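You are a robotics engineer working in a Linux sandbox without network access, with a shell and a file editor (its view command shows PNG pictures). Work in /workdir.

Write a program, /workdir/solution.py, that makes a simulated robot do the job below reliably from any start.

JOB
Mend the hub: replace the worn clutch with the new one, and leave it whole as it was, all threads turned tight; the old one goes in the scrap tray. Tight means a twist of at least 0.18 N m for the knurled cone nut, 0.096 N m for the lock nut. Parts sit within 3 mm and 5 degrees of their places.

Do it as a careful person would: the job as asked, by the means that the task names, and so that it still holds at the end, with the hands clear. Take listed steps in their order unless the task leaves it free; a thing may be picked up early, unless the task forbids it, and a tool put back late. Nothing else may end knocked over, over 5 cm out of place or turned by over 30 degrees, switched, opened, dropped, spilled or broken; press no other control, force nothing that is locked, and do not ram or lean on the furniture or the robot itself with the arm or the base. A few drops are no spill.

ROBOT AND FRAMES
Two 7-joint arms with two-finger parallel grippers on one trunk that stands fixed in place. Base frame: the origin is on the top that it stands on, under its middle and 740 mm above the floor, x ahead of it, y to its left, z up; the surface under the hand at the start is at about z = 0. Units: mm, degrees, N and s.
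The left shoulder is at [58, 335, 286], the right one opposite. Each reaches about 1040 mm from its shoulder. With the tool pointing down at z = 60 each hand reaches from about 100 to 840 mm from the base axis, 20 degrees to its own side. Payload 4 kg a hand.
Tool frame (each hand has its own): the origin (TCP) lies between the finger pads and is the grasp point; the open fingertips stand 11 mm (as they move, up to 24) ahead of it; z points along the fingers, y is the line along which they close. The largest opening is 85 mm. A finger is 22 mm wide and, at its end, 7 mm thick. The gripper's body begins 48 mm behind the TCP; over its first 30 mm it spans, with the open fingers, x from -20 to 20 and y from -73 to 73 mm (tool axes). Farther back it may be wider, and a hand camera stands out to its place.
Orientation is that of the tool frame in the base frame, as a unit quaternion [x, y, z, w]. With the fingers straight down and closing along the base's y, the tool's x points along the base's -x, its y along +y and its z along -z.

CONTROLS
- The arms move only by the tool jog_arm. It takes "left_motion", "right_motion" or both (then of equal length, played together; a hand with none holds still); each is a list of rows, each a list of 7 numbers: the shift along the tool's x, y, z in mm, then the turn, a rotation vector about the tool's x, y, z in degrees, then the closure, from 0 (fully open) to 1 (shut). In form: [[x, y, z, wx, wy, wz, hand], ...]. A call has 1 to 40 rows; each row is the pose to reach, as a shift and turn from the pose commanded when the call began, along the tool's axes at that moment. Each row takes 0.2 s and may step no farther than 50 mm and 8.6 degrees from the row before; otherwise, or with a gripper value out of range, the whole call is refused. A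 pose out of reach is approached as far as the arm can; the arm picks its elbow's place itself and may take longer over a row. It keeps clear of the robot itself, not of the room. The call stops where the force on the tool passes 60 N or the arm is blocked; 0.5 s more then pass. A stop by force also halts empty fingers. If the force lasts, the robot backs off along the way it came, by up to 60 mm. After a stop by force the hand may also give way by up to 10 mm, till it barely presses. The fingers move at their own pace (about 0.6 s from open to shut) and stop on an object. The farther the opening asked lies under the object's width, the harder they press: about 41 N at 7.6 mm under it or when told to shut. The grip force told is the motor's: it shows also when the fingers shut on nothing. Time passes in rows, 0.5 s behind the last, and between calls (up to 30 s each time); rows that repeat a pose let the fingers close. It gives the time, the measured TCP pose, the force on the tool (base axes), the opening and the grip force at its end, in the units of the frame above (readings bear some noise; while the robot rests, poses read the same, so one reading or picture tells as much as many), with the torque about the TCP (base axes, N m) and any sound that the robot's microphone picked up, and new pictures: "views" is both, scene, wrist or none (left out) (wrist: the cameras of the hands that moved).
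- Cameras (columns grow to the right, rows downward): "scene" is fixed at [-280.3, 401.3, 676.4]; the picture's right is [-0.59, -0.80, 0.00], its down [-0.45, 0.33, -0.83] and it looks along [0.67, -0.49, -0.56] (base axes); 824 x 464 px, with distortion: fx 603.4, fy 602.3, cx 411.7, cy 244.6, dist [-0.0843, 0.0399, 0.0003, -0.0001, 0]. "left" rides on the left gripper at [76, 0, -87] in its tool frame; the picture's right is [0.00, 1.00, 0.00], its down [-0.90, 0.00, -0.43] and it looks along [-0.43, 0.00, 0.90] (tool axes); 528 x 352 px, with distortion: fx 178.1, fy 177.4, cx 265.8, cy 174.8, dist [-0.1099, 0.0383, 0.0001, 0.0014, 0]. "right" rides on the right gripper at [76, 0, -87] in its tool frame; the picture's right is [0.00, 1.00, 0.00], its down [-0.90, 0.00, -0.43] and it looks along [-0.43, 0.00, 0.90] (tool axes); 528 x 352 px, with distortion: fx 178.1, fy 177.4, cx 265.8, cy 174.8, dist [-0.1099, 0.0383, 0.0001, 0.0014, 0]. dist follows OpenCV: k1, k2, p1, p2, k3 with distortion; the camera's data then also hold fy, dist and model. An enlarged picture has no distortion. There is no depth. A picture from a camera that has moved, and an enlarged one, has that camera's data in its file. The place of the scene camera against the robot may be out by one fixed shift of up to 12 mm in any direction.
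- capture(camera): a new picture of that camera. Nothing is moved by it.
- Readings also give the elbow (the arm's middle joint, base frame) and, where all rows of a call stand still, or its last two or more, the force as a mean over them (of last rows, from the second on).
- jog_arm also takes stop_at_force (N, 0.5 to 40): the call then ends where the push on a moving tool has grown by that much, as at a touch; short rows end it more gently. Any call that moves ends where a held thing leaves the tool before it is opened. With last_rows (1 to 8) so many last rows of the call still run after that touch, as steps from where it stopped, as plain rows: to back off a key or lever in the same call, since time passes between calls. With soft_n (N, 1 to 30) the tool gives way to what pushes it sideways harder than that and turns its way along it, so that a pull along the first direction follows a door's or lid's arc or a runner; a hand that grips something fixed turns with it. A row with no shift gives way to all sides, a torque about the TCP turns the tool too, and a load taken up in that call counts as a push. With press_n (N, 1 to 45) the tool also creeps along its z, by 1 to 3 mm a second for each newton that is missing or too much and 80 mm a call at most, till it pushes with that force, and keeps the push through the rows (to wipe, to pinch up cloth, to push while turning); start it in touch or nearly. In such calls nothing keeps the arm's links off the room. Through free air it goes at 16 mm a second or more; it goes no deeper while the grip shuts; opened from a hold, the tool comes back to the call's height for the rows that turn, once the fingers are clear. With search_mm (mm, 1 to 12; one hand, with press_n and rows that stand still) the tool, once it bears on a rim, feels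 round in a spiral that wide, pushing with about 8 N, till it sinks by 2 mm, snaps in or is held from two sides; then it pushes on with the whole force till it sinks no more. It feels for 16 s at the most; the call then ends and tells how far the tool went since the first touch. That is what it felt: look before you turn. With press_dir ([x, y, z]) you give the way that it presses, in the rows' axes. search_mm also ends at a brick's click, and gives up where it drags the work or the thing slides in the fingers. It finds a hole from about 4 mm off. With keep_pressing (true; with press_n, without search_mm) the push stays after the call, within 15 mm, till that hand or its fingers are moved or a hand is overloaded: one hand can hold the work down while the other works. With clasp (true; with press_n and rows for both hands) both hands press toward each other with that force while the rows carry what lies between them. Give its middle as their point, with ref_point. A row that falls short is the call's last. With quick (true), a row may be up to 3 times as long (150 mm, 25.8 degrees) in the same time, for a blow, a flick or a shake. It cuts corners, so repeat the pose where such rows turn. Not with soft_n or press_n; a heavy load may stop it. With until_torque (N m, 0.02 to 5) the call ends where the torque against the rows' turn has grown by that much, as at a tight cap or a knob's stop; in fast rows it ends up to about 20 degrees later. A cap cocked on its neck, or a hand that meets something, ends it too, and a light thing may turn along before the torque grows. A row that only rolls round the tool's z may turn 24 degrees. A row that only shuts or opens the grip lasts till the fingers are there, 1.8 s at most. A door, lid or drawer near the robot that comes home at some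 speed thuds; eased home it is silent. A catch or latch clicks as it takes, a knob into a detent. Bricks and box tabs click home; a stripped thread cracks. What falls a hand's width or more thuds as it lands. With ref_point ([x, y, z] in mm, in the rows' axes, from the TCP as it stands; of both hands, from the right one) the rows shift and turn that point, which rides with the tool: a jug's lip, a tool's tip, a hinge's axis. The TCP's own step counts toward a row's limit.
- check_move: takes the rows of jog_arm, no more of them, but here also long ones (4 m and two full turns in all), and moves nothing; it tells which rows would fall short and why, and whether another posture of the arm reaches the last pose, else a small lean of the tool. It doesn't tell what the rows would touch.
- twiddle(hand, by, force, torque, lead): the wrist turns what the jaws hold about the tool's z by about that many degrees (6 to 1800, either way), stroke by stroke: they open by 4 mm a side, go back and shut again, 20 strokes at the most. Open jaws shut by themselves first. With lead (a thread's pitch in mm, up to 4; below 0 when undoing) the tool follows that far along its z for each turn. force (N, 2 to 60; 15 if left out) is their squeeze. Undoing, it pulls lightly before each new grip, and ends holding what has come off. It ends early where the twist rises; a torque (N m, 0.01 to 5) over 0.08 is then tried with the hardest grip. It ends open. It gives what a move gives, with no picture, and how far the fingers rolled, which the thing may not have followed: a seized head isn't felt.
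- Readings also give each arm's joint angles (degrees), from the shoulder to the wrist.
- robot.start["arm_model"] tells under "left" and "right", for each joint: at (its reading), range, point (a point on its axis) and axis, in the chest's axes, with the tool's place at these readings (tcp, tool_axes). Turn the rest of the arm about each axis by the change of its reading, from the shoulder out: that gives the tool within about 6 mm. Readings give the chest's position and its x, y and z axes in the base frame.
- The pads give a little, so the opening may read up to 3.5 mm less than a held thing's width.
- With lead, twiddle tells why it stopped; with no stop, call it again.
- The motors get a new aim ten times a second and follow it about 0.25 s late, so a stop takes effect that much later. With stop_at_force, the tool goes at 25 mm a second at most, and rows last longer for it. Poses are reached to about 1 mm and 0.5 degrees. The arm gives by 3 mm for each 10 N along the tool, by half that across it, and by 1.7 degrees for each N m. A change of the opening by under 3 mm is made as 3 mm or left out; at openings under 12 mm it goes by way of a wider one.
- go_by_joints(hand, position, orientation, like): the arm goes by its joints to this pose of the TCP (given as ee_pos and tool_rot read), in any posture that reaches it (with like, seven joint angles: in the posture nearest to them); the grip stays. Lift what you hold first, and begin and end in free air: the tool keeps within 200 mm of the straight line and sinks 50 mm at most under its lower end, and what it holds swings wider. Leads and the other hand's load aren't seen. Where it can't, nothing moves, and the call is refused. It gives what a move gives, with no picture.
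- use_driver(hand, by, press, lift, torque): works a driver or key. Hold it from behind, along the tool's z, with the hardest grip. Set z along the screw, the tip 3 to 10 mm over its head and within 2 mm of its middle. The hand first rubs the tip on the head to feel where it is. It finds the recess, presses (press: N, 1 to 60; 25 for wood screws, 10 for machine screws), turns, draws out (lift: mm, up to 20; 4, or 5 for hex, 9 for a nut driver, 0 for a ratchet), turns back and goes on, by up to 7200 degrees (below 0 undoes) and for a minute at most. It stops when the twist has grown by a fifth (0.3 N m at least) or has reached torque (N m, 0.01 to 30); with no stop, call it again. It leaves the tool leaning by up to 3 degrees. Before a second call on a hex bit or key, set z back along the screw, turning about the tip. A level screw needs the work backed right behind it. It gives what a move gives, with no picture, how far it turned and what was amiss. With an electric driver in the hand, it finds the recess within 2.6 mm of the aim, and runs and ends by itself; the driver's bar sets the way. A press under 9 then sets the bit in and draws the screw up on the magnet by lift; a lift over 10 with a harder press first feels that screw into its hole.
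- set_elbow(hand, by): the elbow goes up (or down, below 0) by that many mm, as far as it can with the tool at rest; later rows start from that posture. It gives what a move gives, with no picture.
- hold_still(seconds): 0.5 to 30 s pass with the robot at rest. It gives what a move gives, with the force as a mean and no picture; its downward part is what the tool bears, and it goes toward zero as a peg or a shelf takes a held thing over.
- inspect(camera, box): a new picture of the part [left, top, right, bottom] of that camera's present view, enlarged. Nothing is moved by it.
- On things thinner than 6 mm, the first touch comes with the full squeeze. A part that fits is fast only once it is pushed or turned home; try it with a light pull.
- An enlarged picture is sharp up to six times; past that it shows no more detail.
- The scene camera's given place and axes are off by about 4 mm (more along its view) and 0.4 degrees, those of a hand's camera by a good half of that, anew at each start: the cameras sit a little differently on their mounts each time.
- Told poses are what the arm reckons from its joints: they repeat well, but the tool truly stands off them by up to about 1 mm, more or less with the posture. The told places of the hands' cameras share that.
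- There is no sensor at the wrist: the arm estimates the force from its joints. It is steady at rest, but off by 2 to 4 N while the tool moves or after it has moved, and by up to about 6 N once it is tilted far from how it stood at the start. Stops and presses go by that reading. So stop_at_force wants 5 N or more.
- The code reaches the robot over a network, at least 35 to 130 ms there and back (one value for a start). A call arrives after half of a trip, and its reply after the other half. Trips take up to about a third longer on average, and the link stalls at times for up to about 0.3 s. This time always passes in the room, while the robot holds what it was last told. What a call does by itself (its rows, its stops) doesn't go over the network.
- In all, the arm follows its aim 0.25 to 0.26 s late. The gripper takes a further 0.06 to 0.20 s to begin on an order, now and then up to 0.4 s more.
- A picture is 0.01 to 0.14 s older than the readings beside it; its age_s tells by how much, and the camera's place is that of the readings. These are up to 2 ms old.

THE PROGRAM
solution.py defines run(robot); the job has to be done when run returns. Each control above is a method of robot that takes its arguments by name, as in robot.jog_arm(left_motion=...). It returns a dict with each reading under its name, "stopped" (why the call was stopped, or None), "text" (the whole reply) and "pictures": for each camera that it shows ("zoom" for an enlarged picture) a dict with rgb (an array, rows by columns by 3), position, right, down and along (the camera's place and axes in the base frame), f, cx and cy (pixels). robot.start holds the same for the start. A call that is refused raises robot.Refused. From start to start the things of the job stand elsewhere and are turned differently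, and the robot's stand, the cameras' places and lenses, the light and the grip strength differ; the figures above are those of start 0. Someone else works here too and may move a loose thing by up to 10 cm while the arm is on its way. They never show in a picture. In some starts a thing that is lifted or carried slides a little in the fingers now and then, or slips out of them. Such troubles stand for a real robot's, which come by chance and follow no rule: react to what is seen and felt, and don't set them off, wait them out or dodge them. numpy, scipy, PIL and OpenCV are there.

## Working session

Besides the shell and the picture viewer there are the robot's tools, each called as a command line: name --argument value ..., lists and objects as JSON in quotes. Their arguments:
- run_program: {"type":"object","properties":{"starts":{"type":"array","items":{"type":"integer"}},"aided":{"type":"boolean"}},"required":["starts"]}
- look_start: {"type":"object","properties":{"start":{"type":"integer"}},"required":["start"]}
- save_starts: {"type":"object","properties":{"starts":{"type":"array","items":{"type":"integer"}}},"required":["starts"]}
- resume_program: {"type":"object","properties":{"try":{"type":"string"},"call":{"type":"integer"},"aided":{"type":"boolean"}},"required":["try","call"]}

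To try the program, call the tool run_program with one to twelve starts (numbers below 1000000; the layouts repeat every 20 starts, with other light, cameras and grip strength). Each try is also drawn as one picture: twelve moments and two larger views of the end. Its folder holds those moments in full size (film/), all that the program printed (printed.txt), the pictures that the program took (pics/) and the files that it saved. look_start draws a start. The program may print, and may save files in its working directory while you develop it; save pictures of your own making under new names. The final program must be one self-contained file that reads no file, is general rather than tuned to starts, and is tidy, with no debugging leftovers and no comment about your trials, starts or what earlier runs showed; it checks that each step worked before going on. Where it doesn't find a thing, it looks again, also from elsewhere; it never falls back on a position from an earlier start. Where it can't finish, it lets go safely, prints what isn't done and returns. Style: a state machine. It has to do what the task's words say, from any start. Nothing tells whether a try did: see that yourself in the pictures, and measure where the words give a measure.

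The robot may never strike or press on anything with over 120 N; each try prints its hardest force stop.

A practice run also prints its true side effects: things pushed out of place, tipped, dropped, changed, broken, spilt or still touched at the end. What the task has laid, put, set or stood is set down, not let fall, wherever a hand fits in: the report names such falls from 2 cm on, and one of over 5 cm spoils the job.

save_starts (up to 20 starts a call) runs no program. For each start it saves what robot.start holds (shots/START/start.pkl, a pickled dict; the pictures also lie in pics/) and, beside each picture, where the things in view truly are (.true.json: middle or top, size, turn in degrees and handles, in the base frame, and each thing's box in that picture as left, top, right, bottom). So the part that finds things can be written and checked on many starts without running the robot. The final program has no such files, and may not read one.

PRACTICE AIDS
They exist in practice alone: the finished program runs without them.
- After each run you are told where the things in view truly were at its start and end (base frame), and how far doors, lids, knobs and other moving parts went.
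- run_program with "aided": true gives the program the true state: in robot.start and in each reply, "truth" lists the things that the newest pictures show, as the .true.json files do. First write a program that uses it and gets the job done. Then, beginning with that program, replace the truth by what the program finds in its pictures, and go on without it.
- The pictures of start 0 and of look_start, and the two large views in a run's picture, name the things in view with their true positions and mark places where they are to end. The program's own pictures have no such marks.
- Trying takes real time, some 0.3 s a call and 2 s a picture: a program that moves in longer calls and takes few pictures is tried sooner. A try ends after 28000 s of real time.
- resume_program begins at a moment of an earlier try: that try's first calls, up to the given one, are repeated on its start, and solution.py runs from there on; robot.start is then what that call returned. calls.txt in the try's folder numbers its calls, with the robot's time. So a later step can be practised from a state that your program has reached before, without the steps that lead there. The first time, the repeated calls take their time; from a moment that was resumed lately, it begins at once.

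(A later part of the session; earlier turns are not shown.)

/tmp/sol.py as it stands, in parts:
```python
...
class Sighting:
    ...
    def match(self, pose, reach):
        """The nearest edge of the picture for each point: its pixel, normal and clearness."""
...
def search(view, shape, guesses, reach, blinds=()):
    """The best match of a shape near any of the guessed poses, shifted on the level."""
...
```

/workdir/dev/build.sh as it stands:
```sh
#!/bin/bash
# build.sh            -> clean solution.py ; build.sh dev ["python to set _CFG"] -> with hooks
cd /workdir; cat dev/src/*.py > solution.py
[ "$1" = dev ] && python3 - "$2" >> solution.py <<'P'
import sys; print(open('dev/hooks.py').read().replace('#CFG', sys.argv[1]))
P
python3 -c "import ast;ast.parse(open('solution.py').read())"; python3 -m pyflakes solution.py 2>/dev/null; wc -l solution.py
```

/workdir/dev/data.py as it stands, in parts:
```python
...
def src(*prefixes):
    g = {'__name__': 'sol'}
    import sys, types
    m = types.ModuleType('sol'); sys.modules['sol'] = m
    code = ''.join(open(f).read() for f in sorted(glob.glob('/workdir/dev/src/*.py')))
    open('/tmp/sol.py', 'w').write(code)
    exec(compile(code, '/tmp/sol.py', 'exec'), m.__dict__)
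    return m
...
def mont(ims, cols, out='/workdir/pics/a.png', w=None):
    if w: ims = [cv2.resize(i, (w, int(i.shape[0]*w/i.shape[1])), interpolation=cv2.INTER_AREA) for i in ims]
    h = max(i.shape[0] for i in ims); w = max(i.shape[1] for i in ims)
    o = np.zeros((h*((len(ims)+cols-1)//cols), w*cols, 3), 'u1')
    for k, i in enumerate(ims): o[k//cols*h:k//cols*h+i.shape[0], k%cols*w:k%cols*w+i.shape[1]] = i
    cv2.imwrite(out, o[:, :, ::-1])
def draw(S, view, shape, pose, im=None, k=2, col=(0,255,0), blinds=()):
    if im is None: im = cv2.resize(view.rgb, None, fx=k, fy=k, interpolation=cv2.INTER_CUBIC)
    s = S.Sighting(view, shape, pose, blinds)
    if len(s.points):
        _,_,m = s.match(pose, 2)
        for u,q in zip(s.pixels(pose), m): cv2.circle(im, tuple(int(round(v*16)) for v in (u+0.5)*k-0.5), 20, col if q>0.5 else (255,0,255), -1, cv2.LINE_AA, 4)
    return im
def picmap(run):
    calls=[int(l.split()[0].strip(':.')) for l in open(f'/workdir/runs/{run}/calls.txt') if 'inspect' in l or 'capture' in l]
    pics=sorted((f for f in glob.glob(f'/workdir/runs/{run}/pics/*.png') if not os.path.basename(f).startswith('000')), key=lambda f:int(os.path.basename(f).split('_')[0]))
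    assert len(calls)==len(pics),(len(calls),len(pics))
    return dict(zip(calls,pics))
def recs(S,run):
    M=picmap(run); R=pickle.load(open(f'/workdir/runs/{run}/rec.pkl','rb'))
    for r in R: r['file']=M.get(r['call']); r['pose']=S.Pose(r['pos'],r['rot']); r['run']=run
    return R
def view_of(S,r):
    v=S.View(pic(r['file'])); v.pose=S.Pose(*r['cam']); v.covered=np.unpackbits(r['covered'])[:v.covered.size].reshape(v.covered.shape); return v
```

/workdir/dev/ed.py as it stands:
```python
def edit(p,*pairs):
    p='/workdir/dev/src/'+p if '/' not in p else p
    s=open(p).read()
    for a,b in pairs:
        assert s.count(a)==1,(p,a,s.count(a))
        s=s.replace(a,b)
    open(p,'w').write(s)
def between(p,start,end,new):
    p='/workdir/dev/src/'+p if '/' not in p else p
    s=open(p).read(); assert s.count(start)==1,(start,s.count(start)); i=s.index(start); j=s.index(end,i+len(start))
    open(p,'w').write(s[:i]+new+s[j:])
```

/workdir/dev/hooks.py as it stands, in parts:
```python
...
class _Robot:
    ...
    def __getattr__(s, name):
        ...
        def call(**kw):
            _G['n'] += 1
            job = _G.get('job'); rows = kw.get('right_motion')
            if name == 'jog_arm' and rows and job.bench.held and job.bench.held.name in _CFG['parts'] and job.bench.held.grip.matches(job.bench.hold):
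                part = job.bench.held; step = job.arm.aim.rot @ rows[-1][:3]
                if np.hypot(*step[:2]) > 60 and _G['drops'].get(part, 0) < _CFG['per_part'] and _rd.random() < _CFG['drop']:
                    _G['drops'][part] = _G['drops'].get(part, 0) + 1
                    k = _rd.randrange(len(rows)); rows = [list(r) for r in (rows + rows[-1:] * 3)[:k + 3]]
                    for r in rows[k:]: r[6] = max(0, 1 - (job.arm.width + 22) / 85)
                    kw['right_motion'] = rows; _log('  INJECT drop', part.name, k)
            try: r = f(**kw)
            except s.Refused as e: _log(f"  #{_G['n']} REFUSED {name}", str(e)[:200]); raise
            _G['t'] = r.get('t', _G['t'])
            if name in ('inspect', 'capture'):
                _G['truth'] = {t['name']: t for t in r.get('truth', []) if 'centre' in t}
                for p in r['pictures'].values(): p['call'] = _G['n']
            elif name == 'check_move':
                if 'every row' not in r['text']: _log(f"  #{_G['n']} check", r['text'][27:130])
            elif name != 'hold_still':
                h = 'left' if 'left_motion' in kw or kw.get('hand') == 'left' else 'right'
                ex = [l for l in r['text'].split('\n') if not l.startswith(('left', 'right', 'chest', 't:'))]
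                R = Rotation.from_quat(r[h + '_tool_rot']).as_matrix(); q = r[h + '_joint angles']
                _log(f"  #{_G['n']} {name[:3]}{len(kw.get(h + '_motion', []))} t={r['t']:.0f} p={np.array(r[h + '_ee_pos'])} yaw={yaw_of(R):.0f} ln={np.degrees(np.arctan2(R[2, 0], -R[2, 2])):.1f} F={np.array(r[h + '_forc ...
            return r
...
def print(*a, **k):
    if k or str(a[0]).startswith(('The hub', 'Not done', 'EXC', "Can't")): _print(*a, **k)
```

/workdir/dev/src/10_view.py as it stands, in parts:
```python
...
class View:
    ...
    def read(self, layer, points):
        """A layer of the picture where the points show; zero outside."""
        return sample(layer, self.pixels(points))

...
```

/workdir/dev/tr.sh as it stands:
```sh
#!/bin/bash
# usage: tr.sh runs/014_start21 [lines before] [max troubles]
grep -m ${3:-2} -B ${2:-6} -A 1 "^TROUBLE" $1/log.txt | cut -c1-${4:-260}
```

```bash
cd /workdir && dev/tr.sh runs/021_start24 22 1 250; sed -n '/STATE recover/,/STATE put_on/p' runs/021_start24/log.txt | head -70 | cut -c1-220
```

```text
STATE put_on #227 t=456 stack=0 held=new clutch
  #229 jog5 t=457 p=[  9.6 122.1 196.1] yaw=220 ln=34.9 F=[ 1 -1 -2] w=32.0 g=29 q3567=[-2, -21, 91, 143] ez=589 
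  #230 jog7 t=459 p=[117.3  96.7 196.1] yaw=170 ln=35.0 F=[ 1 -2 -1] w=32.0 g=29 q3567=[7, -38, 71, 132] ez=647 
   APPROACH n=14 got=0
   #232 SEE new clutch held m=0.55 [110.9  97.3 181. ] tilt=0 az=-50 err=[ 0.9 -1.7  1. ] ttilt=0 tyaw=31.0 seen-hold=[-0.2 -0.7 -1.3] pitch=-0.5 true-hold=[0.1 0.8 0.2]
  #233 jog1 t=461 p=[117.4  97.3 186. ] yaw=170 ln=35.0 F=[0 0 1] w=32.0 g=30 q3567=[6, -38, 70, 132] ez=643 
  #235 jog7 t=464 p=[117.   97.5 176.9] yaw=170 ln=35.1 F=[2 0 1] w=32.0 g=29 q3567=[8, -39, 69, 134] ez=640 
  #236 jog18 t=469 p=[117.3  97.8  95. ] yaw=170 ln=35.1 F=[1 0 8] w=31.7 g=28 q3567=[6, -43, 59, 142] ez=603 
  #237 jog1 t=470 p=[117.2  97.6  94.9] yaw=170 ln=35.2 F=[1 2 1] w=50.0 g=0 q3567=[6, -43, 59, 142] ez=603 
  #238 jog5 t=472 p=[117.4  97.2 198.6] yaw=170 ln=35.1 F=[ 0 -1  0] w=50.0 g=0 q3567=[8, -38, 71, 132] ez=648 
   #240 SEE new clutch hub m=0.35 [111.   97.6  79.3] tilt=0 az=-50 err=[ 1.  -2.4  0.3] ttilt=0 tyaw=28.0 
STATE pick_up #240 t=473 stack=1 held=None
  #241 jog1 t=474 p=[117.2  97.5 198.5] yaw=170 ln=34.9 F=[1 2 0] w=62.6 g=0 q3567=[8, -38, 71, 132] ez=648 
  #243 jog9 t=477 p=[168.9 133.9 198.6] yaw=115 ln=17.6 F=[-1  1  1] w=62.6 g=0 q3567=[24, -31, 47, 71] ez=675 
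  #244 jog9 t=479 p=[221.1 170.5 198.6] yaw=60 ln=-0.1 F=[0 1 1] w=62.6 g=0 q3567=[44, -27, 72, 9] ez=610 
  #245 jog2 t=480 p=[220.8 169.7 142.3] yaw=60 ln=-0.1 F=[1 0 1] w=62.6 g=0 q3567=[41, -29, 64, 11] ez=594 
   APPROACH n=13 got=0
   #247 SEE shell table m=0.63 [220.2 170.1  36.6] tilt=0 az=50 err=[ 0.2 -1.9 -0.4] ttilt=0 tyaw=-41.0 
  #248 jog7 t=483 p=[219.9 169.7 111.6] yaw=60 ln=-0.2 F=[1 0 1] w=62.6 g=0 q3567=[40, -32, 60, 13] ez=582 
  #249 jog1 t=484 p=[220.1 169.7 112.3] yaw=60 ln=-0.2 F=[1 0 1] w=62.6 g=0 q3567=[40, -32, 60, 13] ez=582 
  #251 jog6 t=487 p=[220.2 169.9  86.9] yaw=60 ln=-0.2 F=[-1  2  2] w=62.6 g=0 q3567=[39, -33, 57, 14] ez=571 
  #253 jog1 t=489 p=[220.1 170.2  87.6] yaw=60 ln=-0.2 F=[-1  1  1] w=34.9 g=0 q3567=[39, -33, 57, 14] ez=572 
TROUBLE pick_up the fingers missed the shell
  TRUTH lock nut [199. -39.   5.] 0; cone nut [210. 252.   6.] 0; sprocket [220.  60.  16.] 0; shell [165. 224.  37.] 0; new clutch [110. 100.  79.] 0; worn clutch [ 243. -248.   16.] 0
STATE recover #255 t=489 stack=1 held=None
  #257 jog7 t=493 p=[220.3 169.8 210.1] yaw=60 ln=0.1 F=[0 0 0] w=34.9 g=0 q3567=[44, -27, 73, 9] ez=614 
STATE pick_up #257 t=493 stack=1 held=None
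  #258 jog1 t=494 p=[220.2 169.9 210.1] yaw=60 ln=0.0 F=[1 0 0] w=62.6 g=0 q3567=[44, -27, 73, 9] ez=614 
  #259 jog3 t=495 p=[219.9 169.6 320.5] yaw=60 ln=0.1 F=[0 1 3] w=62.6 g=0 q3567=[46, -24, 90, 5] ez=632 
  #260 go_0 t=498 p=[220.3 170.3 319.6] yaw=80 ln=0.2 F=[0 1 2] w=62.6 g=0 q3567=[-1, 1, 86, 7] ez=650 
  #262 jog4 t=500 p=[220.3 170.5 142.3] yaw=80 ln=0.2 F=[-2  0  2] w=62.6 g=0 q3567=[-2, 2, 58, 6] ez=618 
   APPROACH n=12 got=0
   #264 SEE shell table m=0.06 [211.6 182.3  36.6] tilt=0 az=50 err=[ 46.6 -41.7  -0.4] ttilt=0 tyaw=-40.0 
STATE search_for #264 t=501 stack=1 held=None
  LOST shell near [220.2 170.1  -0.2] truth ([165.0, 224.0, 37.0], 0, -40.0)
  #269 jog2 t=504 p=[220.  170.  203.2] yaw=80 ln=0.2 F=[0 1 2] w=62.6 g=0 q3567=[-3, 2, 67, 6] ez=635 
  #270 jog2 t=505 p=[211.  114.1 203.4] yaw=80 ln=12.1 F=[1 0 1] w=62.6 g=0 q3567=[-5, 0, 44, 10] ez=681 
   APPROACH n=24 got=0
   #272 SEE shell table m=0.07 [216.6 204.2  36.8] tilt=0 az=0 err=[ 51.6 -19.8  -0.2] ttilt=0 tyaw=-40.0 
   #272 SEE shell table m=0.09 [191.6 151.3  30.5] tilt=90 az=1 err=[ 26.6 -72.7  -6.5] ttilt=0 tyaw=-40.0 
   #272 SEE shell table m=0.07 [188.9 165.1  36.8] tilt=180 az=-180 err=[ 23.9 -58.9  -0.2] ttilt=0 tyaw=-40.0 
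  #273 jog1 t=514 p=[210.6 114.4 203.4] yaw=80 ln=11.9 F=[1 0 1] w=85.0 g=0 q3567=[-5, 0, 44, 10] ez=681 
  #275 jog6 t=516 p=[210.1 114.2 430.1] yaw=80 ln=12.0 F=[0 0 1] w=85.0 g=0 q3567=[-4, -1, 85, 9] ez=696 
  #276 jog10 t=519 p=[ 300.3 -325.3  430.1] yaw=154 ln=12.1 F=[1 0 0] w=85.0 g=0 q3567=[68, 9, 107, 133] ez=686 
   APPROACH n=1 got=0
  #279 go_0 t=524 p=[306.5 -79.7 319.8] yaw=170 ln=-0.0 F=[-1 -2  2] w=85.0 g=0 q3567=[1, 0, 76, 125] ez=704 
  #281 jog3 t=526 p=[305.4 -80.1 430.1] yaw=170 ln=-0.1 F=[0 1 1] w=85.0 g=0 q3567=[0, 0, 96, 125] ez=705 
  #282 jog3 t=527 p=[306.  -79.9 430.2] yaw=180 ln=11.7 F=[1 0 2] w=85.0 g=0 q3567=[2, -8, 106, 140] ez=698 
   APPROACH n=1 got=0
  #285 check : row 2, 3, 4 (row 2: joint 6 at its end (1 is at the shoulder); short by 9.0 mm and 0.0 degrees; no cl
  #286 go_0 t=530 p=[305.7 140.1 319.7] yaw=180 ln=-0.0 F=[ 1  1 -1] w=85.0 g=0 q3567=[-1, 1, 87, 117] ez=646 
  #288 jog3 t=532 p=[306.5 140.4 429.8] yaw=180 ln=0.0 F=[1 0 0] w=85.0 g=0 q3567=[-2, 1, 109, 117] ez=636 
  #289 jog2 t=533 p=[306.4 139.2 428.9] yaw=180 ln=10.1 F=[0 0 2] w=85.0 g=0 q3567=[-15, 0, 118, 115] ez=609 
   APPROACH n=1 got=0
  #293 jog11 t=537 p=[129.3  -6.9 422.1] yaw=90 ln=12.3 F=[-1  0  2] w=85.0 g=0 q3567=[-16, -3, 81, 16] ez=703 
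   ODD shell 7 [[170, 220], [170, 170], [250, 10]]
  #295 jog4 t=539 p=[159.1 165.8 421.8] yaw=81 ln=12.0 F=[ 1  1 -1] w=85.0 g=0 q3567=[-20, 7, 86, -3] ez=684 
  #296 jog5 t=540 p=[159.4 164.1 202.8] yaw=81 ln=12.0 F=[-1  1  1] w=85.0 g=0 q3567=[-17, 10, 47, -6] ez=667 
   APPROACH n=24 got=0
   #298 SEE shell table m=0.68 [165.4 221.8  36.8] tilt=0 az=0 err=[ 0.4 -2.2 -0.2] ttilt=0 tyaw=-40.0 
   #298 SEE shell table m=0.16 [161.5 230.1  30.5] tilt=90 az=169 err=[-3.5  6.1 -6.5] ttilt=0 tyaw=-40.0 
   #298 SEE shell table m=0.31 [165.5 221.2  36.7] tilt=180 az=-180 err=[ 0.5 -2.8 -0.3] ttilt=0 tyaw=-40.0 
STATE pick_up #298 t=541 stack=1 held=None
  #299 jog1 t=550 p=[159.9 164.2 203.5] yaw=81 ln=12.0 F=[-1  1  2] w=62.6 g=0 q3567=[-17, 10, 47, -6] ez=667 
  #301 jog4 t=551 p=[163.  221.5 203.4] yaw=61 ln=-0.1 F=[0 0 2] w=62.6 g=0 q3567=[-11, 7, 72, -24] ez=612 
  #302 jog2 t=552 p=[163.6 221.4 142.3] yaw=61 ln=-0.1 F=[0 1 2] w=62.6 g=0 q3567=[-10, 8, 63, -24] ez=595 
   APPROACH n=13 got=0
   #304 SEE shell table m=0.61 [165.4 222.4  36.6] tilt=0 az=0 err=[ 0.4 -1.6 -0.4] ttilt=0 tyaw=-40.0 
  #305 jog7 t=556 p=[163.8 222.  111.9] yaw=61 ln=-0.1 F=[ 2 -1  1] w=62.6 g=0 q3567=[-10, 8, 59, -25] ez=584 
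  #306 jog1 t=556 p=[163.7 222.2 112.2] yaw=61 ln=-0.1 F=[ 2 -1  1] w=62.6 g=0 q3567=[-10, 8, 59, -25] ez=584 
  #308 jog1 t=558 p=[165.9 222.1 112.3] yaw=60 ln=-0.1 F=[2 1 2] w=62.6 g=0 q3567=[-10, 8, 59, -25] ez=584 
  #310 jog6 t=561 p=[165.6 222.7  87.5] yaw=60 ln=-0.2 F=[ 0 -1  1] w=62.6 g=0 q3567=[-10, 8, 56, -25] ez=574 
  #312 jog1 t=563 p=[165.4 222.5  87.6] yaw=60 ln=0.0 F=[ 0 -2  1] w=43.9 g=28 q3567=[-10, 8, 56, -25] ez=574 
  #313 jog6 t=565 p=[165.3 221.9 112.5] yaw=60 ln=-0.1 F=[-1  1 -1] w=43.9 g=27 q3567=[-10, 8, 59, -25] ez=584 
STATE put_on #313 t=565 stack=1 held=shell
```

```bash
cd /workdir && dev/build.sh dev "_CFG.update(drop=0.6, per_part=1, parts=('lock nut','cone nut','new clutch','worn clutch','shell'))"
```

```text
1757 solution.py
```

run_program --starts '[40,41,42,43]' --aided true

```text
start 40: the program ran to its end; ended at 972 s after 1023 calls; force stops 0; side effects: none; picture: runs/022_start40/film.png
truly, at the start (base frame, mm): clutch middle [261.0, -106.0, 12.0], turned -33.0 degrees; hub shell middle [210.0, 100.0, 74.0], turned -90.0 degrees; sprocket driver middle [210.0, 100.0, 112.0], turned -90.0 degrees; knurled cone nut middle [210.0, 100.0, 134.0], turned -90.0 degrees; lock nut middle [210.0, 100.0, 145.0], turned -90.0 degrees; scrap tray top [451.0, -271.0, 4.0], turned -110.0 degrees; scrap tray middle [451.0, -271.0, 14.0], turned -110.0 degrees; hub leaflet middle [453.0, 120.0, 133.0], turned -77.0 degrees
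truly, at the end (base frame, mm): brake sleeve middle [210.0, 100.0, 56.0], turned -89.0 degrees; clutch middle [309.0, -161.0, 16.0], turned -162.0 degrees; hub shell middle [110.0, 111.0, 37.0], turned -142.0 degrees; sprocket driver middle [290.0, -30.0, 16.0], turned 59.0 degrees; knurled cone nut middle [362.0, 33.0, 6.0], turned 174.0 degrees; lock nut middle [110.0, 180.0, 5.0], turned 170.0 degrees; worn clutch middle [456.0, -273.0, 20.0], turned 50.0 degrees; scrap tray top [451.0, -271.0, 4.0], turned -110.0 degrees
Not done: the new clutch isn't on the hub; the shell isn't on the hub; the sprocket isn't on the hub; the cone nut isn't on the hub; the lock nut isn't on the hub

start 41: the program ran to its end; ended at 2324 s after 1778 calls; force stops 0; side effects: none; picture: runs/022_start41/film.png
truly, at the start (base frame, mm): clutch middle [307.0, 105.0, 12.0], turned 135.0 degrees; hub shell middle [210.0, 50.0, 74.0], turned -90.0 degrees; sprocket driver middle [210.0, 50.0, 112.0], turned -90.0 degrees; knurled cone nut middle [210.0, 50.0, 134.0], turned -90.0 degrees; lock nut middle [210.0, 50.0, 145.0], turned -90.0 degrees; scrap tray top [306.0, -294.0, 4.0], turned -73.0 degrees; hub leaflet middle [495.0, 135.0, 133.0], turned -82.0 degrees; scrap tray middle [306.0, -294.0, 14.0], turned -73.0 degrees
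truly, at the end (base frame, mm): clutch middle [209.0, 50.0, 79.0], turned -39.0 degrees; hub shell middle [209.0, 50.0, 74.0], turned -109.0 degrees; sprocket driver middle [210.0, 50.0, 112.0], turned -91.0 degrees; knurled cone nut middle [210.0, 50.0, 134.0], turned -95.0 degrees; lock nut middle [210.0, 50.0, 145.0], turned -170.0 degrees; worn clutch middle [310.0, -289.0, 20.0], turned -139.0 degrees; scrap tray top [306.0, -294.0, 4.0], turned -73.0 degrees; scrap tray middle [306.0, -294.0, 14.0], turned -73.0 degrees; pump valve middle [300.0, -625.0, 36.0], turned -90.0 degrees; shampoo button middle [236.0, -610.0, 18.0], turned -90.0 degrees
The hub is mended and the worn clutch is in the scrap tray.

start 42: the program ran to its end; ended at 872 s after 627 calls; force stops 0; side effects: none; picture: runs/022_start42/film.png
truly, at the start (base frame, mm): clutch middle [114.0, -71.0, 12.0], turned 21.0 degrees; hub shell middle [160.0, 100.0, 74.0], turned -90.0 degrees; sprocket driver middle [160.0, 100.0, 112.0], turned -90.0 degrees; knurled cone nut middle [160.0, 100.0, 134.0], turned -90.0 degrees; lock nut middle [160.0, 100.0, 145.0], turned -90.0 degrees; scrap tray top [330.0, -256.0, 4.0], turned -105.0 degrees; hub leaflet middle [451.0, 248.0, 133.0], turned -72.0 degrees; scrap tray middle [330.0, -256.0, 14.0], turned -105.0 degrees
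truly, at the end (base frame, mm): clutch middle [159.0, 100.0, 79.0], turned 35.0 degrees; hub shell middle [160.0, 100.0, 74.0], turned -91.0 degrees; sprocket driver middle [159.0, 101.0, 112.0], turned -91.0 degrees; knurled cone nut middle [274.0, 94.0, 13.0], turned 147.0 degrees; lock nut middle [286.0, 101.0, 5.0], turned 112.0 degrees; scrap tray top [330.0, -256.0, 4.0], turned -105.0 degrees
Not done: the cone nut isn't on the hub; the lock nut isn't on the hub

start 43: the program ran to its end; ended at 789 s after 557 calls; force stops 0; side effects: none; picture: runs/022_start43/film.png
truly, at the start (base frame, mm): clutch middle [342.0, 27.0, 12.0], turned -126.0 degrees; hub shell middle [210.0, 100.0, 74.0], turned -90.0 degrees; sprocket driver middle [210.0, 100.0, 112.0], turned -90.0 degrees; knurled cone nut middle [210.0, 100.0, 134.0], turned -90.0 degrees; lock nut middle [210.0, 100.0, 145.0], turned -90.0 degrees; scrap tray top [317.0, -136.0, 4.0], turned -105.0 degrees; hub leaflet middle [518.0, 206.0, 133.0], turned -79.0 degrees; scrap tray middle [317.0, -136.0, 14.0], turned -105.0 degrees
truly, at the end (base frame, mm): brake sleeve middle [211.0, 100.0, 56.0], turned -97.0 degrees; clutch middle [329.0, 22.0, 16.0], turned -129.0 degrees; hub shell middle [109.0, 131.0, 37.0], turned -71.0 degrees; sprocket driver middle [501.0, -160.0, 16.0], turned -137.0 degrees; knurled cone nut middle [325.0, 122.0, 6.0], turned 76.0 degrees; lock nut middle [528.0, -171.0, 27.0], turned 70.0 degrees; worn clutch middle [317.0, -138.0, 16.0], turned 20.0 degrees; scrap tray top [317.0, -136.0, 4.0], turned -105.0 degrees; scrap tray middle [317.0, -136.0, 14.0], turned -105.0 degrees
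Can't go on: the new clutch isn't in sight.
Not done: the new clutch isn't on the hub; the shell isn't on the hub; the sprocket isn't on the hub; the cone nut isn't on the hub; the lock nut isn't on the hub
```

```bash
cd /workdir && dev/sum.sh runs/022_* | cut -c1-1300
```

```text
== runs/022_start40
survey#0 find_hu#15 measure#20 find_tr#36 search_#43 <#48 0.46 0> unscrew#48 take_of#68 set_dow#79 unscrew#89 take_of#108 set_dow#119 [inj cone nut 4] take_of#124 !the cone nut isn't on the hub! search_#134 
   LOST cone nut near [265.6 9.5 0. ] truth ([362.0, 33.0, 6.0], 0, 174.0) <#142 0.13 90> <#170 0.63 0> take_of#170 set_dow#179 take_of#190 set_dow#201 [inj shell 0] take_of#206 set_dow#216 take_of#226 scrap#238 [inj worn clutch 0] take_of#243 !the fingers missed the worn clutch! search_#258 
   LOST worn clutch near [233.7 68.1 0. ] truth ([276.0, 292.0, 16.0], 106, -110.0) <#286 0.43 107> <#290 0.40 107> pick_up#290 scrap#303 !the arm can't rise! ... scrap#639 search_#674 
   LOST worn clutch near [ 452.5 -270. 4. ] truth ([456.0, -273.0, 20.0], 90, 50.0) <#682 0.43 90> <#689 0.34 90> pick_up#689 search_#696 
   LOST new clutch near [ 260.4 -106.4 0. ] truth ([343.0, -89.0, 12.0], 0, -32.0) <#704 0.07 90> <#733 0.51 0> pick_up#733 put_on#747 [inj new clutch 4] take_of#754 !the new clutch isn't on the hub! search_#766 
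   LOST new clutch near [224.8 79.2 0. ] truth ([378.0, -71.0, 12.0], 180, -158.0) <#794 0.62 180> pick_up#794 set_dow#809 search_#818 
   LOST new clutch near [ 310. -160. 0.] truth ([309.0, -161.0, 16.0], 106, -162.0) <#828 0.29 107> <#853 0.33 107> <#857 0.30 107> <#864 0.22 90> <#868 0.17 107> <#874 0.16 0> <#881 0.20 90> <#903 0.21 90> <#910 0.33 90> <#914 0.11 90> <#918 0.15 107> <#924 0.06 90> <#928 0.12 0> <#934 0.38 90> <#938 0.09 90> <#970 0.22 107> <#978 0.54 90> pick_up#978 !the hand can't get at the new clutch! ... give_up#1020
== runs/022_start41
survey#0 find_hu#15 measure#20 find_tr#36 search_#43 <#48 0.56 0> unscrew#48 take_of#68 set_dow#79 [inj lock nut 2] search_#84 
   LOST lock nut near [293.2 -49.9 0. ] truth ([264.0, -12.0, 5.0], 0, 140.0) <#92 0.09 90> <#120 0.85 0> unscrew#120 take_of#140 set_dow#151 [inj cone nut 1] take_of#156 !the cone nut isn't on the hub! search_#166 
   LOST cone nut near [249.3 -56.6 0. ] truth ([389.0, 41.0, 12.0], 90, -160.0) <#174 0.23 90> <#203 0.57 90> take_of#203 set_dow#212 take_of#222 set_dow#233 [inj shell 0] take_of#238 set_dow#248 take_of#258 scrap#271 [inj worn clutch 6] search_#276 
   LOST worn clutch near [ 284.7 -205.8 0. ] truth ([207.0, -208.0, 16.0], 106, -19.0) <#284 0.24 107> <#310 0.49 107> pick_up#310 scrap#325 search_#337 
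   LOST worn clutch near [ 310. -290. 4.] truth ([310.0, -289.0, 20.0], 90, -139.0) <#345 0.38 90> <#352 0.30 90> <#382 0.48 90> pick_up#382 put_on#397 pick_up#413 put_on#428 pick_up#441 put_on#455 pick_up#468 !the fingers met something! pick_up#484 set_dow#499 search_#508 
   LOST cone nut near [110. 180. 0.] truth ([109.0, 181.0, 12.0], 90, 50.0) <#518 0.66 90> pick_up#518 set_dow#531 search_#539 
   LOST cone nut near [110. 180. 0.] truth ([109.0, 180.0, 12.0], 90, 60.0) <#547 0.67 90> pick_up#547 set_dow#560 search_#569 
   LOST cone nut near [110. 180. 0.] truth ([108.0, 180.0, 12.0], 90, -19.0) <#577 0.63 90> pick_up#577 set_dow#594 search_#602 
   LOST cone nut near [110. 180. 0.] truth ([108.0, 180.0, 12.0], 90, -19.0) <#610 0.65 90> pick_up#610 set_dow#627 search_#635 
   LOST cone nut near [110. 180. 0.] truth ([108.0, 180.0, 12.0], 90, -19.0) <#643 0.66 90> pick_up#643 set_dow#660 search_#668 
   LOST cone nut near [110. 180. 0.] truth ([108.0, 179.0, 12.0], 90, -19.0) <#676 0.65 90> pick_up#676 set_dow#693 search_#701 
   LOST cone nut near [110. 180. 0.] truth ([108.0, 179.0, 12.0], 90, -19.0) <#709 0.65 90> pick_up#709 set_dow#726 search_#734 
   LOST cone nut near [110. 180. 0.] truth ([108.0, 180.0, 12.0], 90, -19.0) <#742 0.65 90> pick_up#742 set_dow#759 search_#767 
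   LOST cone nut near [110. 180. 0.] truth ([108.0, 180.0, 12.0], 90, -19.0) <#775 0.64 90> pick_up#775 set_dow#792 search_#800 
   LOST cone nut near [110. 180. 0.] truth ([108.0, 181.0, 12.0], 90, -19.0) <#808 0.65 90> pick_up#808 set_dow#825 search_#833 
   LOST cone nut near [110. 180. 0.] truth ([108.0, 179.0, 12.0], 90, -19.0) <#841 0.65 90> pick_up#841 set_dow#858 search_#866 
   LOST cone nut near [110. 180. 0.] truth ([108.0, 179.0, 12.0], 90, -29.0) <#874 0.65 90> pick_up#874 set_dow#891 search_#899 
   LOST cone nut near [110. 180. 0.] truth ([108.0, 179.0, 12.0], 90, -29.0) <#907 0.65 90> pick_up#907 set_dow#924 search_#932 
   LOST cone nut near [110. 180. 0.] truth ([108.0, 181.0, 12.0], 90, -29.0) <#940 0.64 90> pick_up#940 set_dow#957 search_#965 
   LOST cone nut near [110. 180. 0.] truth ([108.0, 179.0, 12.0], 90, -30.0) <#973 0.63 90> pick_up#973 set_dow#990 search_#998 
   LOST cone nut near [110. 180. 0.] truth ([108.0, 179.0, 12.0], 90, -29.0) <#1006 0.65 90> pick_up#1006 set_dow#1023 search_#1031 
   LOST cone nut near [110. 180. 0.] truth ([108.0, 179.0, 12.0], 90, -29.0) <#1039 0.63 90> pick_up#1039 set_dow#1056 search_#1064 
   LOST cone nut near [110. 180. 0.] truth ([108.0, 180.0, 12.0], 90, -29.0) <#1072 0.63 90> pick_up#1072 set_dow#1089 search_#1097 
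   LOST cone nut near [110. 180. 0.] truth ([107.0, 179.0, 12.0], 90, -29.0) <#1105 0.64 90> pick_up#1105 set_dow#1122 search_#1130 
   LOST cone nut near [110. 180. 0.] truth ([108.0, 179.0, 12.0], 90, -29.0) <#1138 0.64 90> pick_up#1138 set_dow#1155 search_#1163 
   LOST cone nut near [110. 180. 0.] truth ([107.0, 179.0, 12.0], 90, -29.0) <#1171 0.64 90> pick_up#1171 set_dow#1188 search_#1196 
   LOST cone nut near [110. 180. 0.] truth ([108.0, 179.0, 12.0], 90, -29.0) <#1204 0.64 90> pick_up#1204 set_dow#1221 search_#1229 
   LOST cone nut near [110. 180. 0.] truth ([108.0, 180.0, 12.0], 90, -29.0) <#1237 0.63 90> pick_up#1237 set_dow#1254 search_#1262 
   LOST cone nut near [110. 180. 0.] truth ([108.0, 179.0, 12.0], 90, -29.0) <#1270 0.65 90> pick_up#1270 set_dow#1287 search_#1295 
   LOST cone nut near [110. 180. 0.] truth ([108.0, 179.0, 12.0], 90, -29.0) <#1303 0.65 90> pick_up#1303 set_dow#1320 search_#1328 
   LOST cone nut near [110. 180. 0.] truth ([108.0, 180.0, 12.0], 90, -30.0) <#1336 0.64 90> pick_up#1336 set_dow#1353 search_#1361 
   LOST cone nut near [110. 180. 0.] truth ([108.0, 179.0, 12.0], 90, -29.0) <#1369 0.64 90> pick_up#1369 set_dow#1386 search_#1394 
   LOST cone nut near [110. 180. 0.] truth ([108.0, 180.0, 12.0], 90, -29.0) <#1402 0.63 90> pick_up#1402 set_dow#1419 search_#1427 
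   LOST cone nut near [110. 180. 0.] truth ([108.0, 179.0, 12.0], 90, -29.0) <#1435 0.64 90> pick_up#1435 set_dow#1452 search_#1460 
   LOST cone nut near [110. 180. 0.] truth ([108.0, 179.0, 12.0], 90, -19.0) <#1468 0.65 90> pick_up#1468 set_dow#1485 search_#1493 
   LOST cone nut near [110. 180. 0.] truth ([108.0, 179.0, 12.0], 90, -19.0) <#1501 0.65 90> pick_up#1501 set_dow#1518 search_#1526 
   LOST cone nut near [110. 180. 0.] truth ([108.0, 179.0, 12.0], 90, -19.0) <#1534 0.64 90> pick_up#1534 set_dow#1551 search_#1560 
   LOST cone nut near [110. 180. 0.] truth ([109.0, 180.0, 12.0], 90, 61.0) <#1568 0.66 90> pick_up#1568 set_dow#1582 search_#1591 
   LOST cone nut near [110. 180. 0.] truth ([108.0, 181.0, 12.0], 90, -40.0) <#1599 0.61 90> pick_up#1599 set_dow#1612 pick_up#1627 put_on#1641 screw_o#1654 pick_up#1686 set_dow#1701 pick_up#1711 put_on#1724 screw_o#1737 check#1764
== runs/022_start42
survey#0 find_hu#15 measure#20 find_tr#36 search_#43 <#48 0.58 0> unscrew#48 take_of#68 set_dow#79 unscrew#89 take_of#108 set_dow#119 take_of#129 set_dow#139 take_of#149 set_dow#160 take_of#170 scrap#181 [inj worn clutch 5] search_#187 
   LOST worn clutch near [ 271.6 -111.4 0. ] truth ([263.0, -92.0, 12.0], 0, 146.0) <#197 0.77 0> pick_up#197 scrap#212 search_#231 
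   LOST worn clutch near [ 332.5 -255. 4. ] truth ([326.0, -266.0, 16.0], 0, 77.0) <#239 0.76 0> pick_up#239 set_dow#251 pick_up#262 put_on#276 pick_up#289 put_on#303 pick_up#316 put_on#330 pick_up#343 [SLIP p=[269.9  0.6 51.2]] search_#360 
   LOST cone nut near [270. 0.5 0. ] truth ([272.0, -1.0, 6.0], 0, 97.0) <#370 0.73 0> pick_up#370 put_on#383 [SLIP p=[187.2 75.9 194.7]] take_of#389 !the cone nut isn't on the hub! search_#399 
   LOST cone nut near [187.3 75.9 0. ] truth ([274.0, 94.0, 13.0], 40, 147.0) <#429 0.37 90> <#433 0.08 90> <#455 0.06 90> <#462 0.36 90> <#466 0.08 90> <#471 0.18 90> <#478 0.03 90>   #515 REFUSED go_by_joints it found no way there; nothing moved <#513 0.03 0> <#522 0.57 90> pick_up#522 !the hand can't get at the cone nut! ... give_up#624
== runs/022_start43
survey#0 find_hu#15 measure#20 find_tr#36 search_#43 <#48 0.58 0> unscrew#48 take_of#68 set_dow#79 [inj lock nut 1] take_of#84 !the lock nut isn't on the hub! search_#94 
   LOST lock nut near [306.2 115.6 0. ] truth ([246.0, 106.0, 123.0], 0, 139.0) <#102 0.12 90> <#146 0.06 90> <#150 0.22 90> <#157 0.74 90> unscrew#157 take_of#178 set_dow#189 [inj cone nut 7] search_#194 
   LOST cone nut near [330.3 120.2 0. ] truth ([325.0, 122.0, 6.0], 0, 76.0) <#203 0.71 0> take_of#203 !the fingers missed the sprocket! ... take_of#229 set_dow#239 take_of#249 set_dow#260 [inj shell 0] take_of#265 set_dow#275 take_of#285 scrap#295 pick_up#311 search_#318 
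   LOST new clutch near [341.7 25.8 0. ] truth ([424.0, -20.0, 12.0], 0, -137.0) <#326 0.05 90> <#354 0.59 0> pick_up#354 put_on#367 [inj new clutch 4] search_#373 
   LOST new clutch near [331.5 35.3 0. ] truth None <#383 0.81 180> pick_up#383 set_dow#396 search_#406 
   LOST new clutch near [330. 20. 0.] truth ([329.0, 22.0, 16.0], 106, -129.0) <#414 0.25 90> <#441 0.23 90> <#445 0.16 107> <#449 0.37 90> <#453 0.22 90> <#460 0.15 107> <#482 0.24 90> <#489 0.13 90> <#495 0.07 90> <#502 0.12 107> <#507 0.13 107> <#512 0.11 90> <#543 0.18 107> <#547 0.17 90> <#554 0.08 107> give_up#554
```

```bash
cd /workdir && cat > dev/t_show.py <<'E'
import sys; sys.path.insert(0,'/workdir/dev')
from data import *
S=src()
parts={p.name:p for p in (*S.MENDED,S.WORN_CLUTCH)}
ims=[]
for arg in sys.argv[1:]:
    run,calls=arg.split(':'); R=recs(S,run)
    for c in map(int,calls.split(',')):
        rs=[r for r in R if r['call']==c]; r=max(rs,key=lambda r:r['match']); v=view_of(S,r)
        im=draw(S,v,parts[r['part']].shape,r['pose'],k=1)
        cv2.putText(im,f"{run[-2:]}#{c} {r['part']} {r['match']:.2f} t{r['pose'].tilt:.0f}",(4,16),0,.55,(255,255,0),2)
        ims.append(im)
mont(ims,3)
E
python3 dev/t_show.py 022_start40:828,853,857,910,934,978 022_start43:157,414,441,449 022_start42:429,522
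```

```text
Traceback (most recent call last):
  File "/workdir/dev/t_show.py", line 9, in <module>
    rs=[r for r in R if r['call']==c]; r=max(rs,key=lambda r:r['match']); v=view_of(S,r)
                                                                            ~~~~~~~^^^^^
  File "/workdir/dev/data.py", line 43, in view_of
    v=S.View(pic(r['file'])); v.pose=S.Pose(*r['cam']); v.covered=np.unpackbits(r['covered'])[:v.covered.size].reshape(v.covered.shape); return v
                                                                  ~~~~~~~~~~~~~~~~~~~~~~~~~~~~~~~~~~~~~~~~~~~~~~~~~~~~^^^^^^^^^^^^^^^^^
ValueError: cannot reshape array of size 186912 into shape (464,824)
```

```bash
cd /workdir && for r in 022_start40 022_start43 022_start42; do wc -l runs/$r/calls.txt; grep -c -E "inspect|capture" runs/$r/calls.txt; ls runs/$r/pics/*.png | wc -l; done; sed -n '820,830p' runs/022_start40/calls.txt | cut -c1-150; ls runs/022_start40/pics | tail -5; python3 - <<'E'
import sys; sys.path.insert(0,'/workdir/dev')
from data import *
M=picmap('022_start40'); print({k:os.path.basename(M[k]) for k in (828,853,857) if k in M})
E
```

```text
1023 runs/022_start40/calls.txt
156
159
557 runs/022_start43/calls.txt
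99
102
626 runs/022_start42/calls.txt
132
135
820 764.0 s capture
821 764.0 s capture
822 766.0 s jog_arm
823 770.0 s go_by_joints
824 770.0 s check_move
825 771.0 s jog_arm
826 772.4 s jog_arm
827 773.5 s hold_still
828 773.6 s inspect
829 776.5 s jog_arm
830 776.6 s check_move
990_right.png
994_right.json
994_right.png
998_right.json
998_right.png
{828: '872_zoom.png', 853: '897_zoom.png', 857: '902_zoom.png'}
```

```bash
cd /workdir && python3 - <<'E'
import sys; sys.path.insert(0,'dev')
from ed import *
edit('/workdir/dev/hooks.py',("""str(e)[:200]); raise
            _G['t']""","""str(e)[:200]); _G['n'] -= 1; raise
            _G['t']"""))
E
python3 dev/t_show.py 022_start40:828,853,857,910,934,978 022_start43:157,414,441,449 022_start42:429,462
```

```text
(no output)
```

View /workdir/pics/a.png

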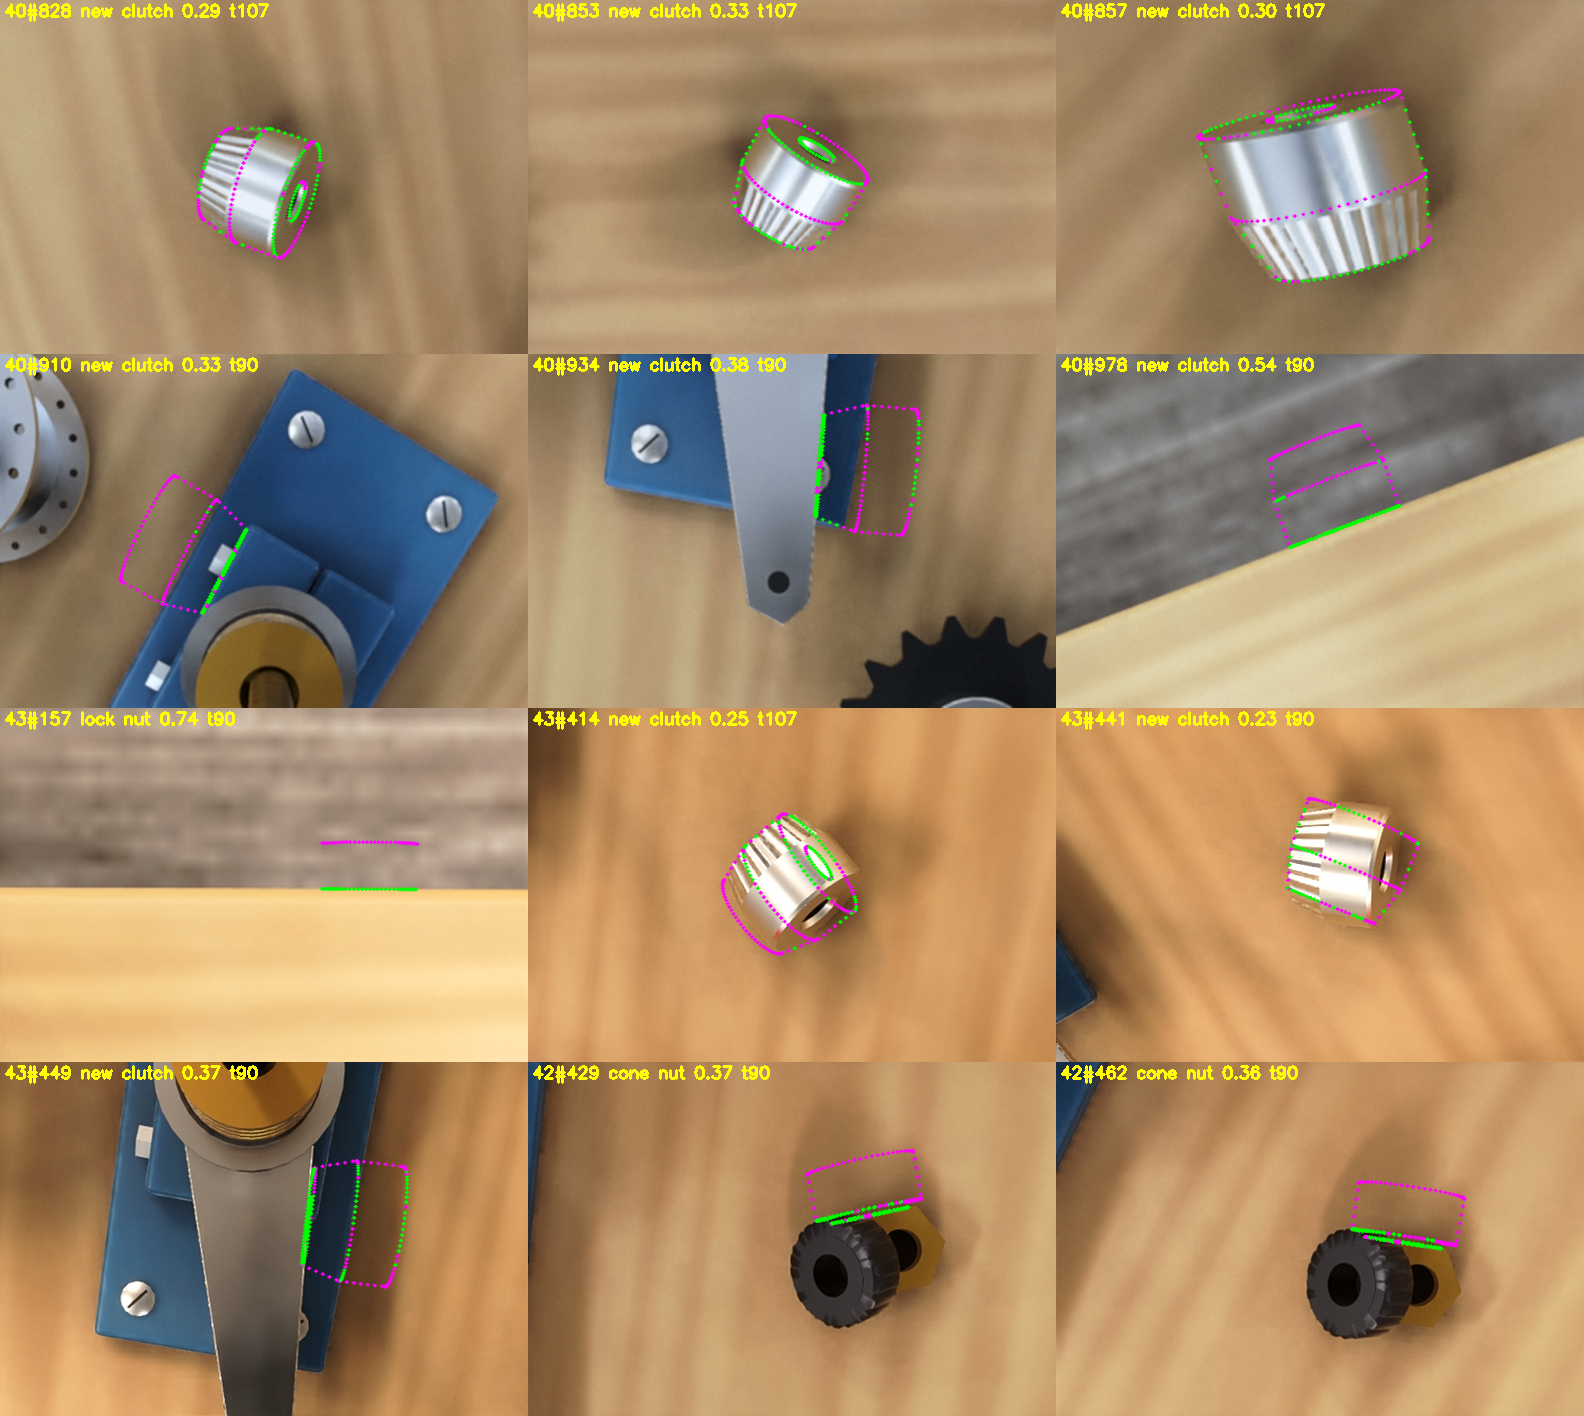

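```bash
cd /workdir && for f in $(grep -l "left the tool" runs/0{14,15,16,17,18,19,20,21,22}_*/log.txt 2>/dev/null); do python3 - $f <<'P'
import sys,re
L=open(sys.argv[1]).read().split('\n')
for i,l in enumerate(L):
    if 'left the tool' in l:
        J=[x for x in L[max(0,i-14):i+1] if re.match(r'  #\d+ (jog|go_)',x)]
        k=max([n for n,x in enumerate(J) if ' g=0 ' in x and n<len(J)-1],default=0)
        st=[x for x in L[:i] if x.startswith('STATE')][-1].split()
        print(sys.argv[1][5:16],st[1],st[-1],'|',' '.join(re.sub(r'\s+',' ',re.search(r'(jog\d+|go_0) t=\d+ p=\[.*?\]',x)[0]).replace('t=','').replace('p=','') for x in J[k+1:][-4:]))
P
done | cut -c1-230
```

```text
014_start21 set_down held=sprocket | jog1 269 [210.8 52.7 142.5] jog14 273 [210.6 52.2 212.7] jog2 274 [210.7 52.3 262.6] jog6 276 [241.3 253.3 261.6]
016_start26 take_off held=None | jog1 360 [210.2 99.8 124.7] jog26 365 [209.9 99.9 242.1]
016_start26 take_off held=None | jog1 376 [211. 99.7 124.5] jog26 377 [210.7 99.9 152. ]
016_start26 pick_up held=None | jog1 497 [330.7 198.3 87.5] jog6 499 [331. 199. 113.3]
020_start26 put_on clutch | jog1 456 [368.1 100.7 28.3] jog6 457 [367.5 100.4 53.1] jog5 459 [367.6 100.4 194.5] jog7 461 [264.5 96.9 194.3]
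021_start26 take_off held=None | jog1 334 [210.7 100.1 124.7] jog27 337 [210.5 100.5 180.6]
022_start42 pick_up held=None | jog1 620 [270.1 1. 26. ] jog6 621 [269.9 0.6 51.2]
022_start42 put_on nut | jog1 649 [270.9 0.3 26.1] jog6 651 [271.1 0.3 51.8] jog5 653 [271. -0. 194.5] jog6 655 [187.2 75.9 194.7]
```

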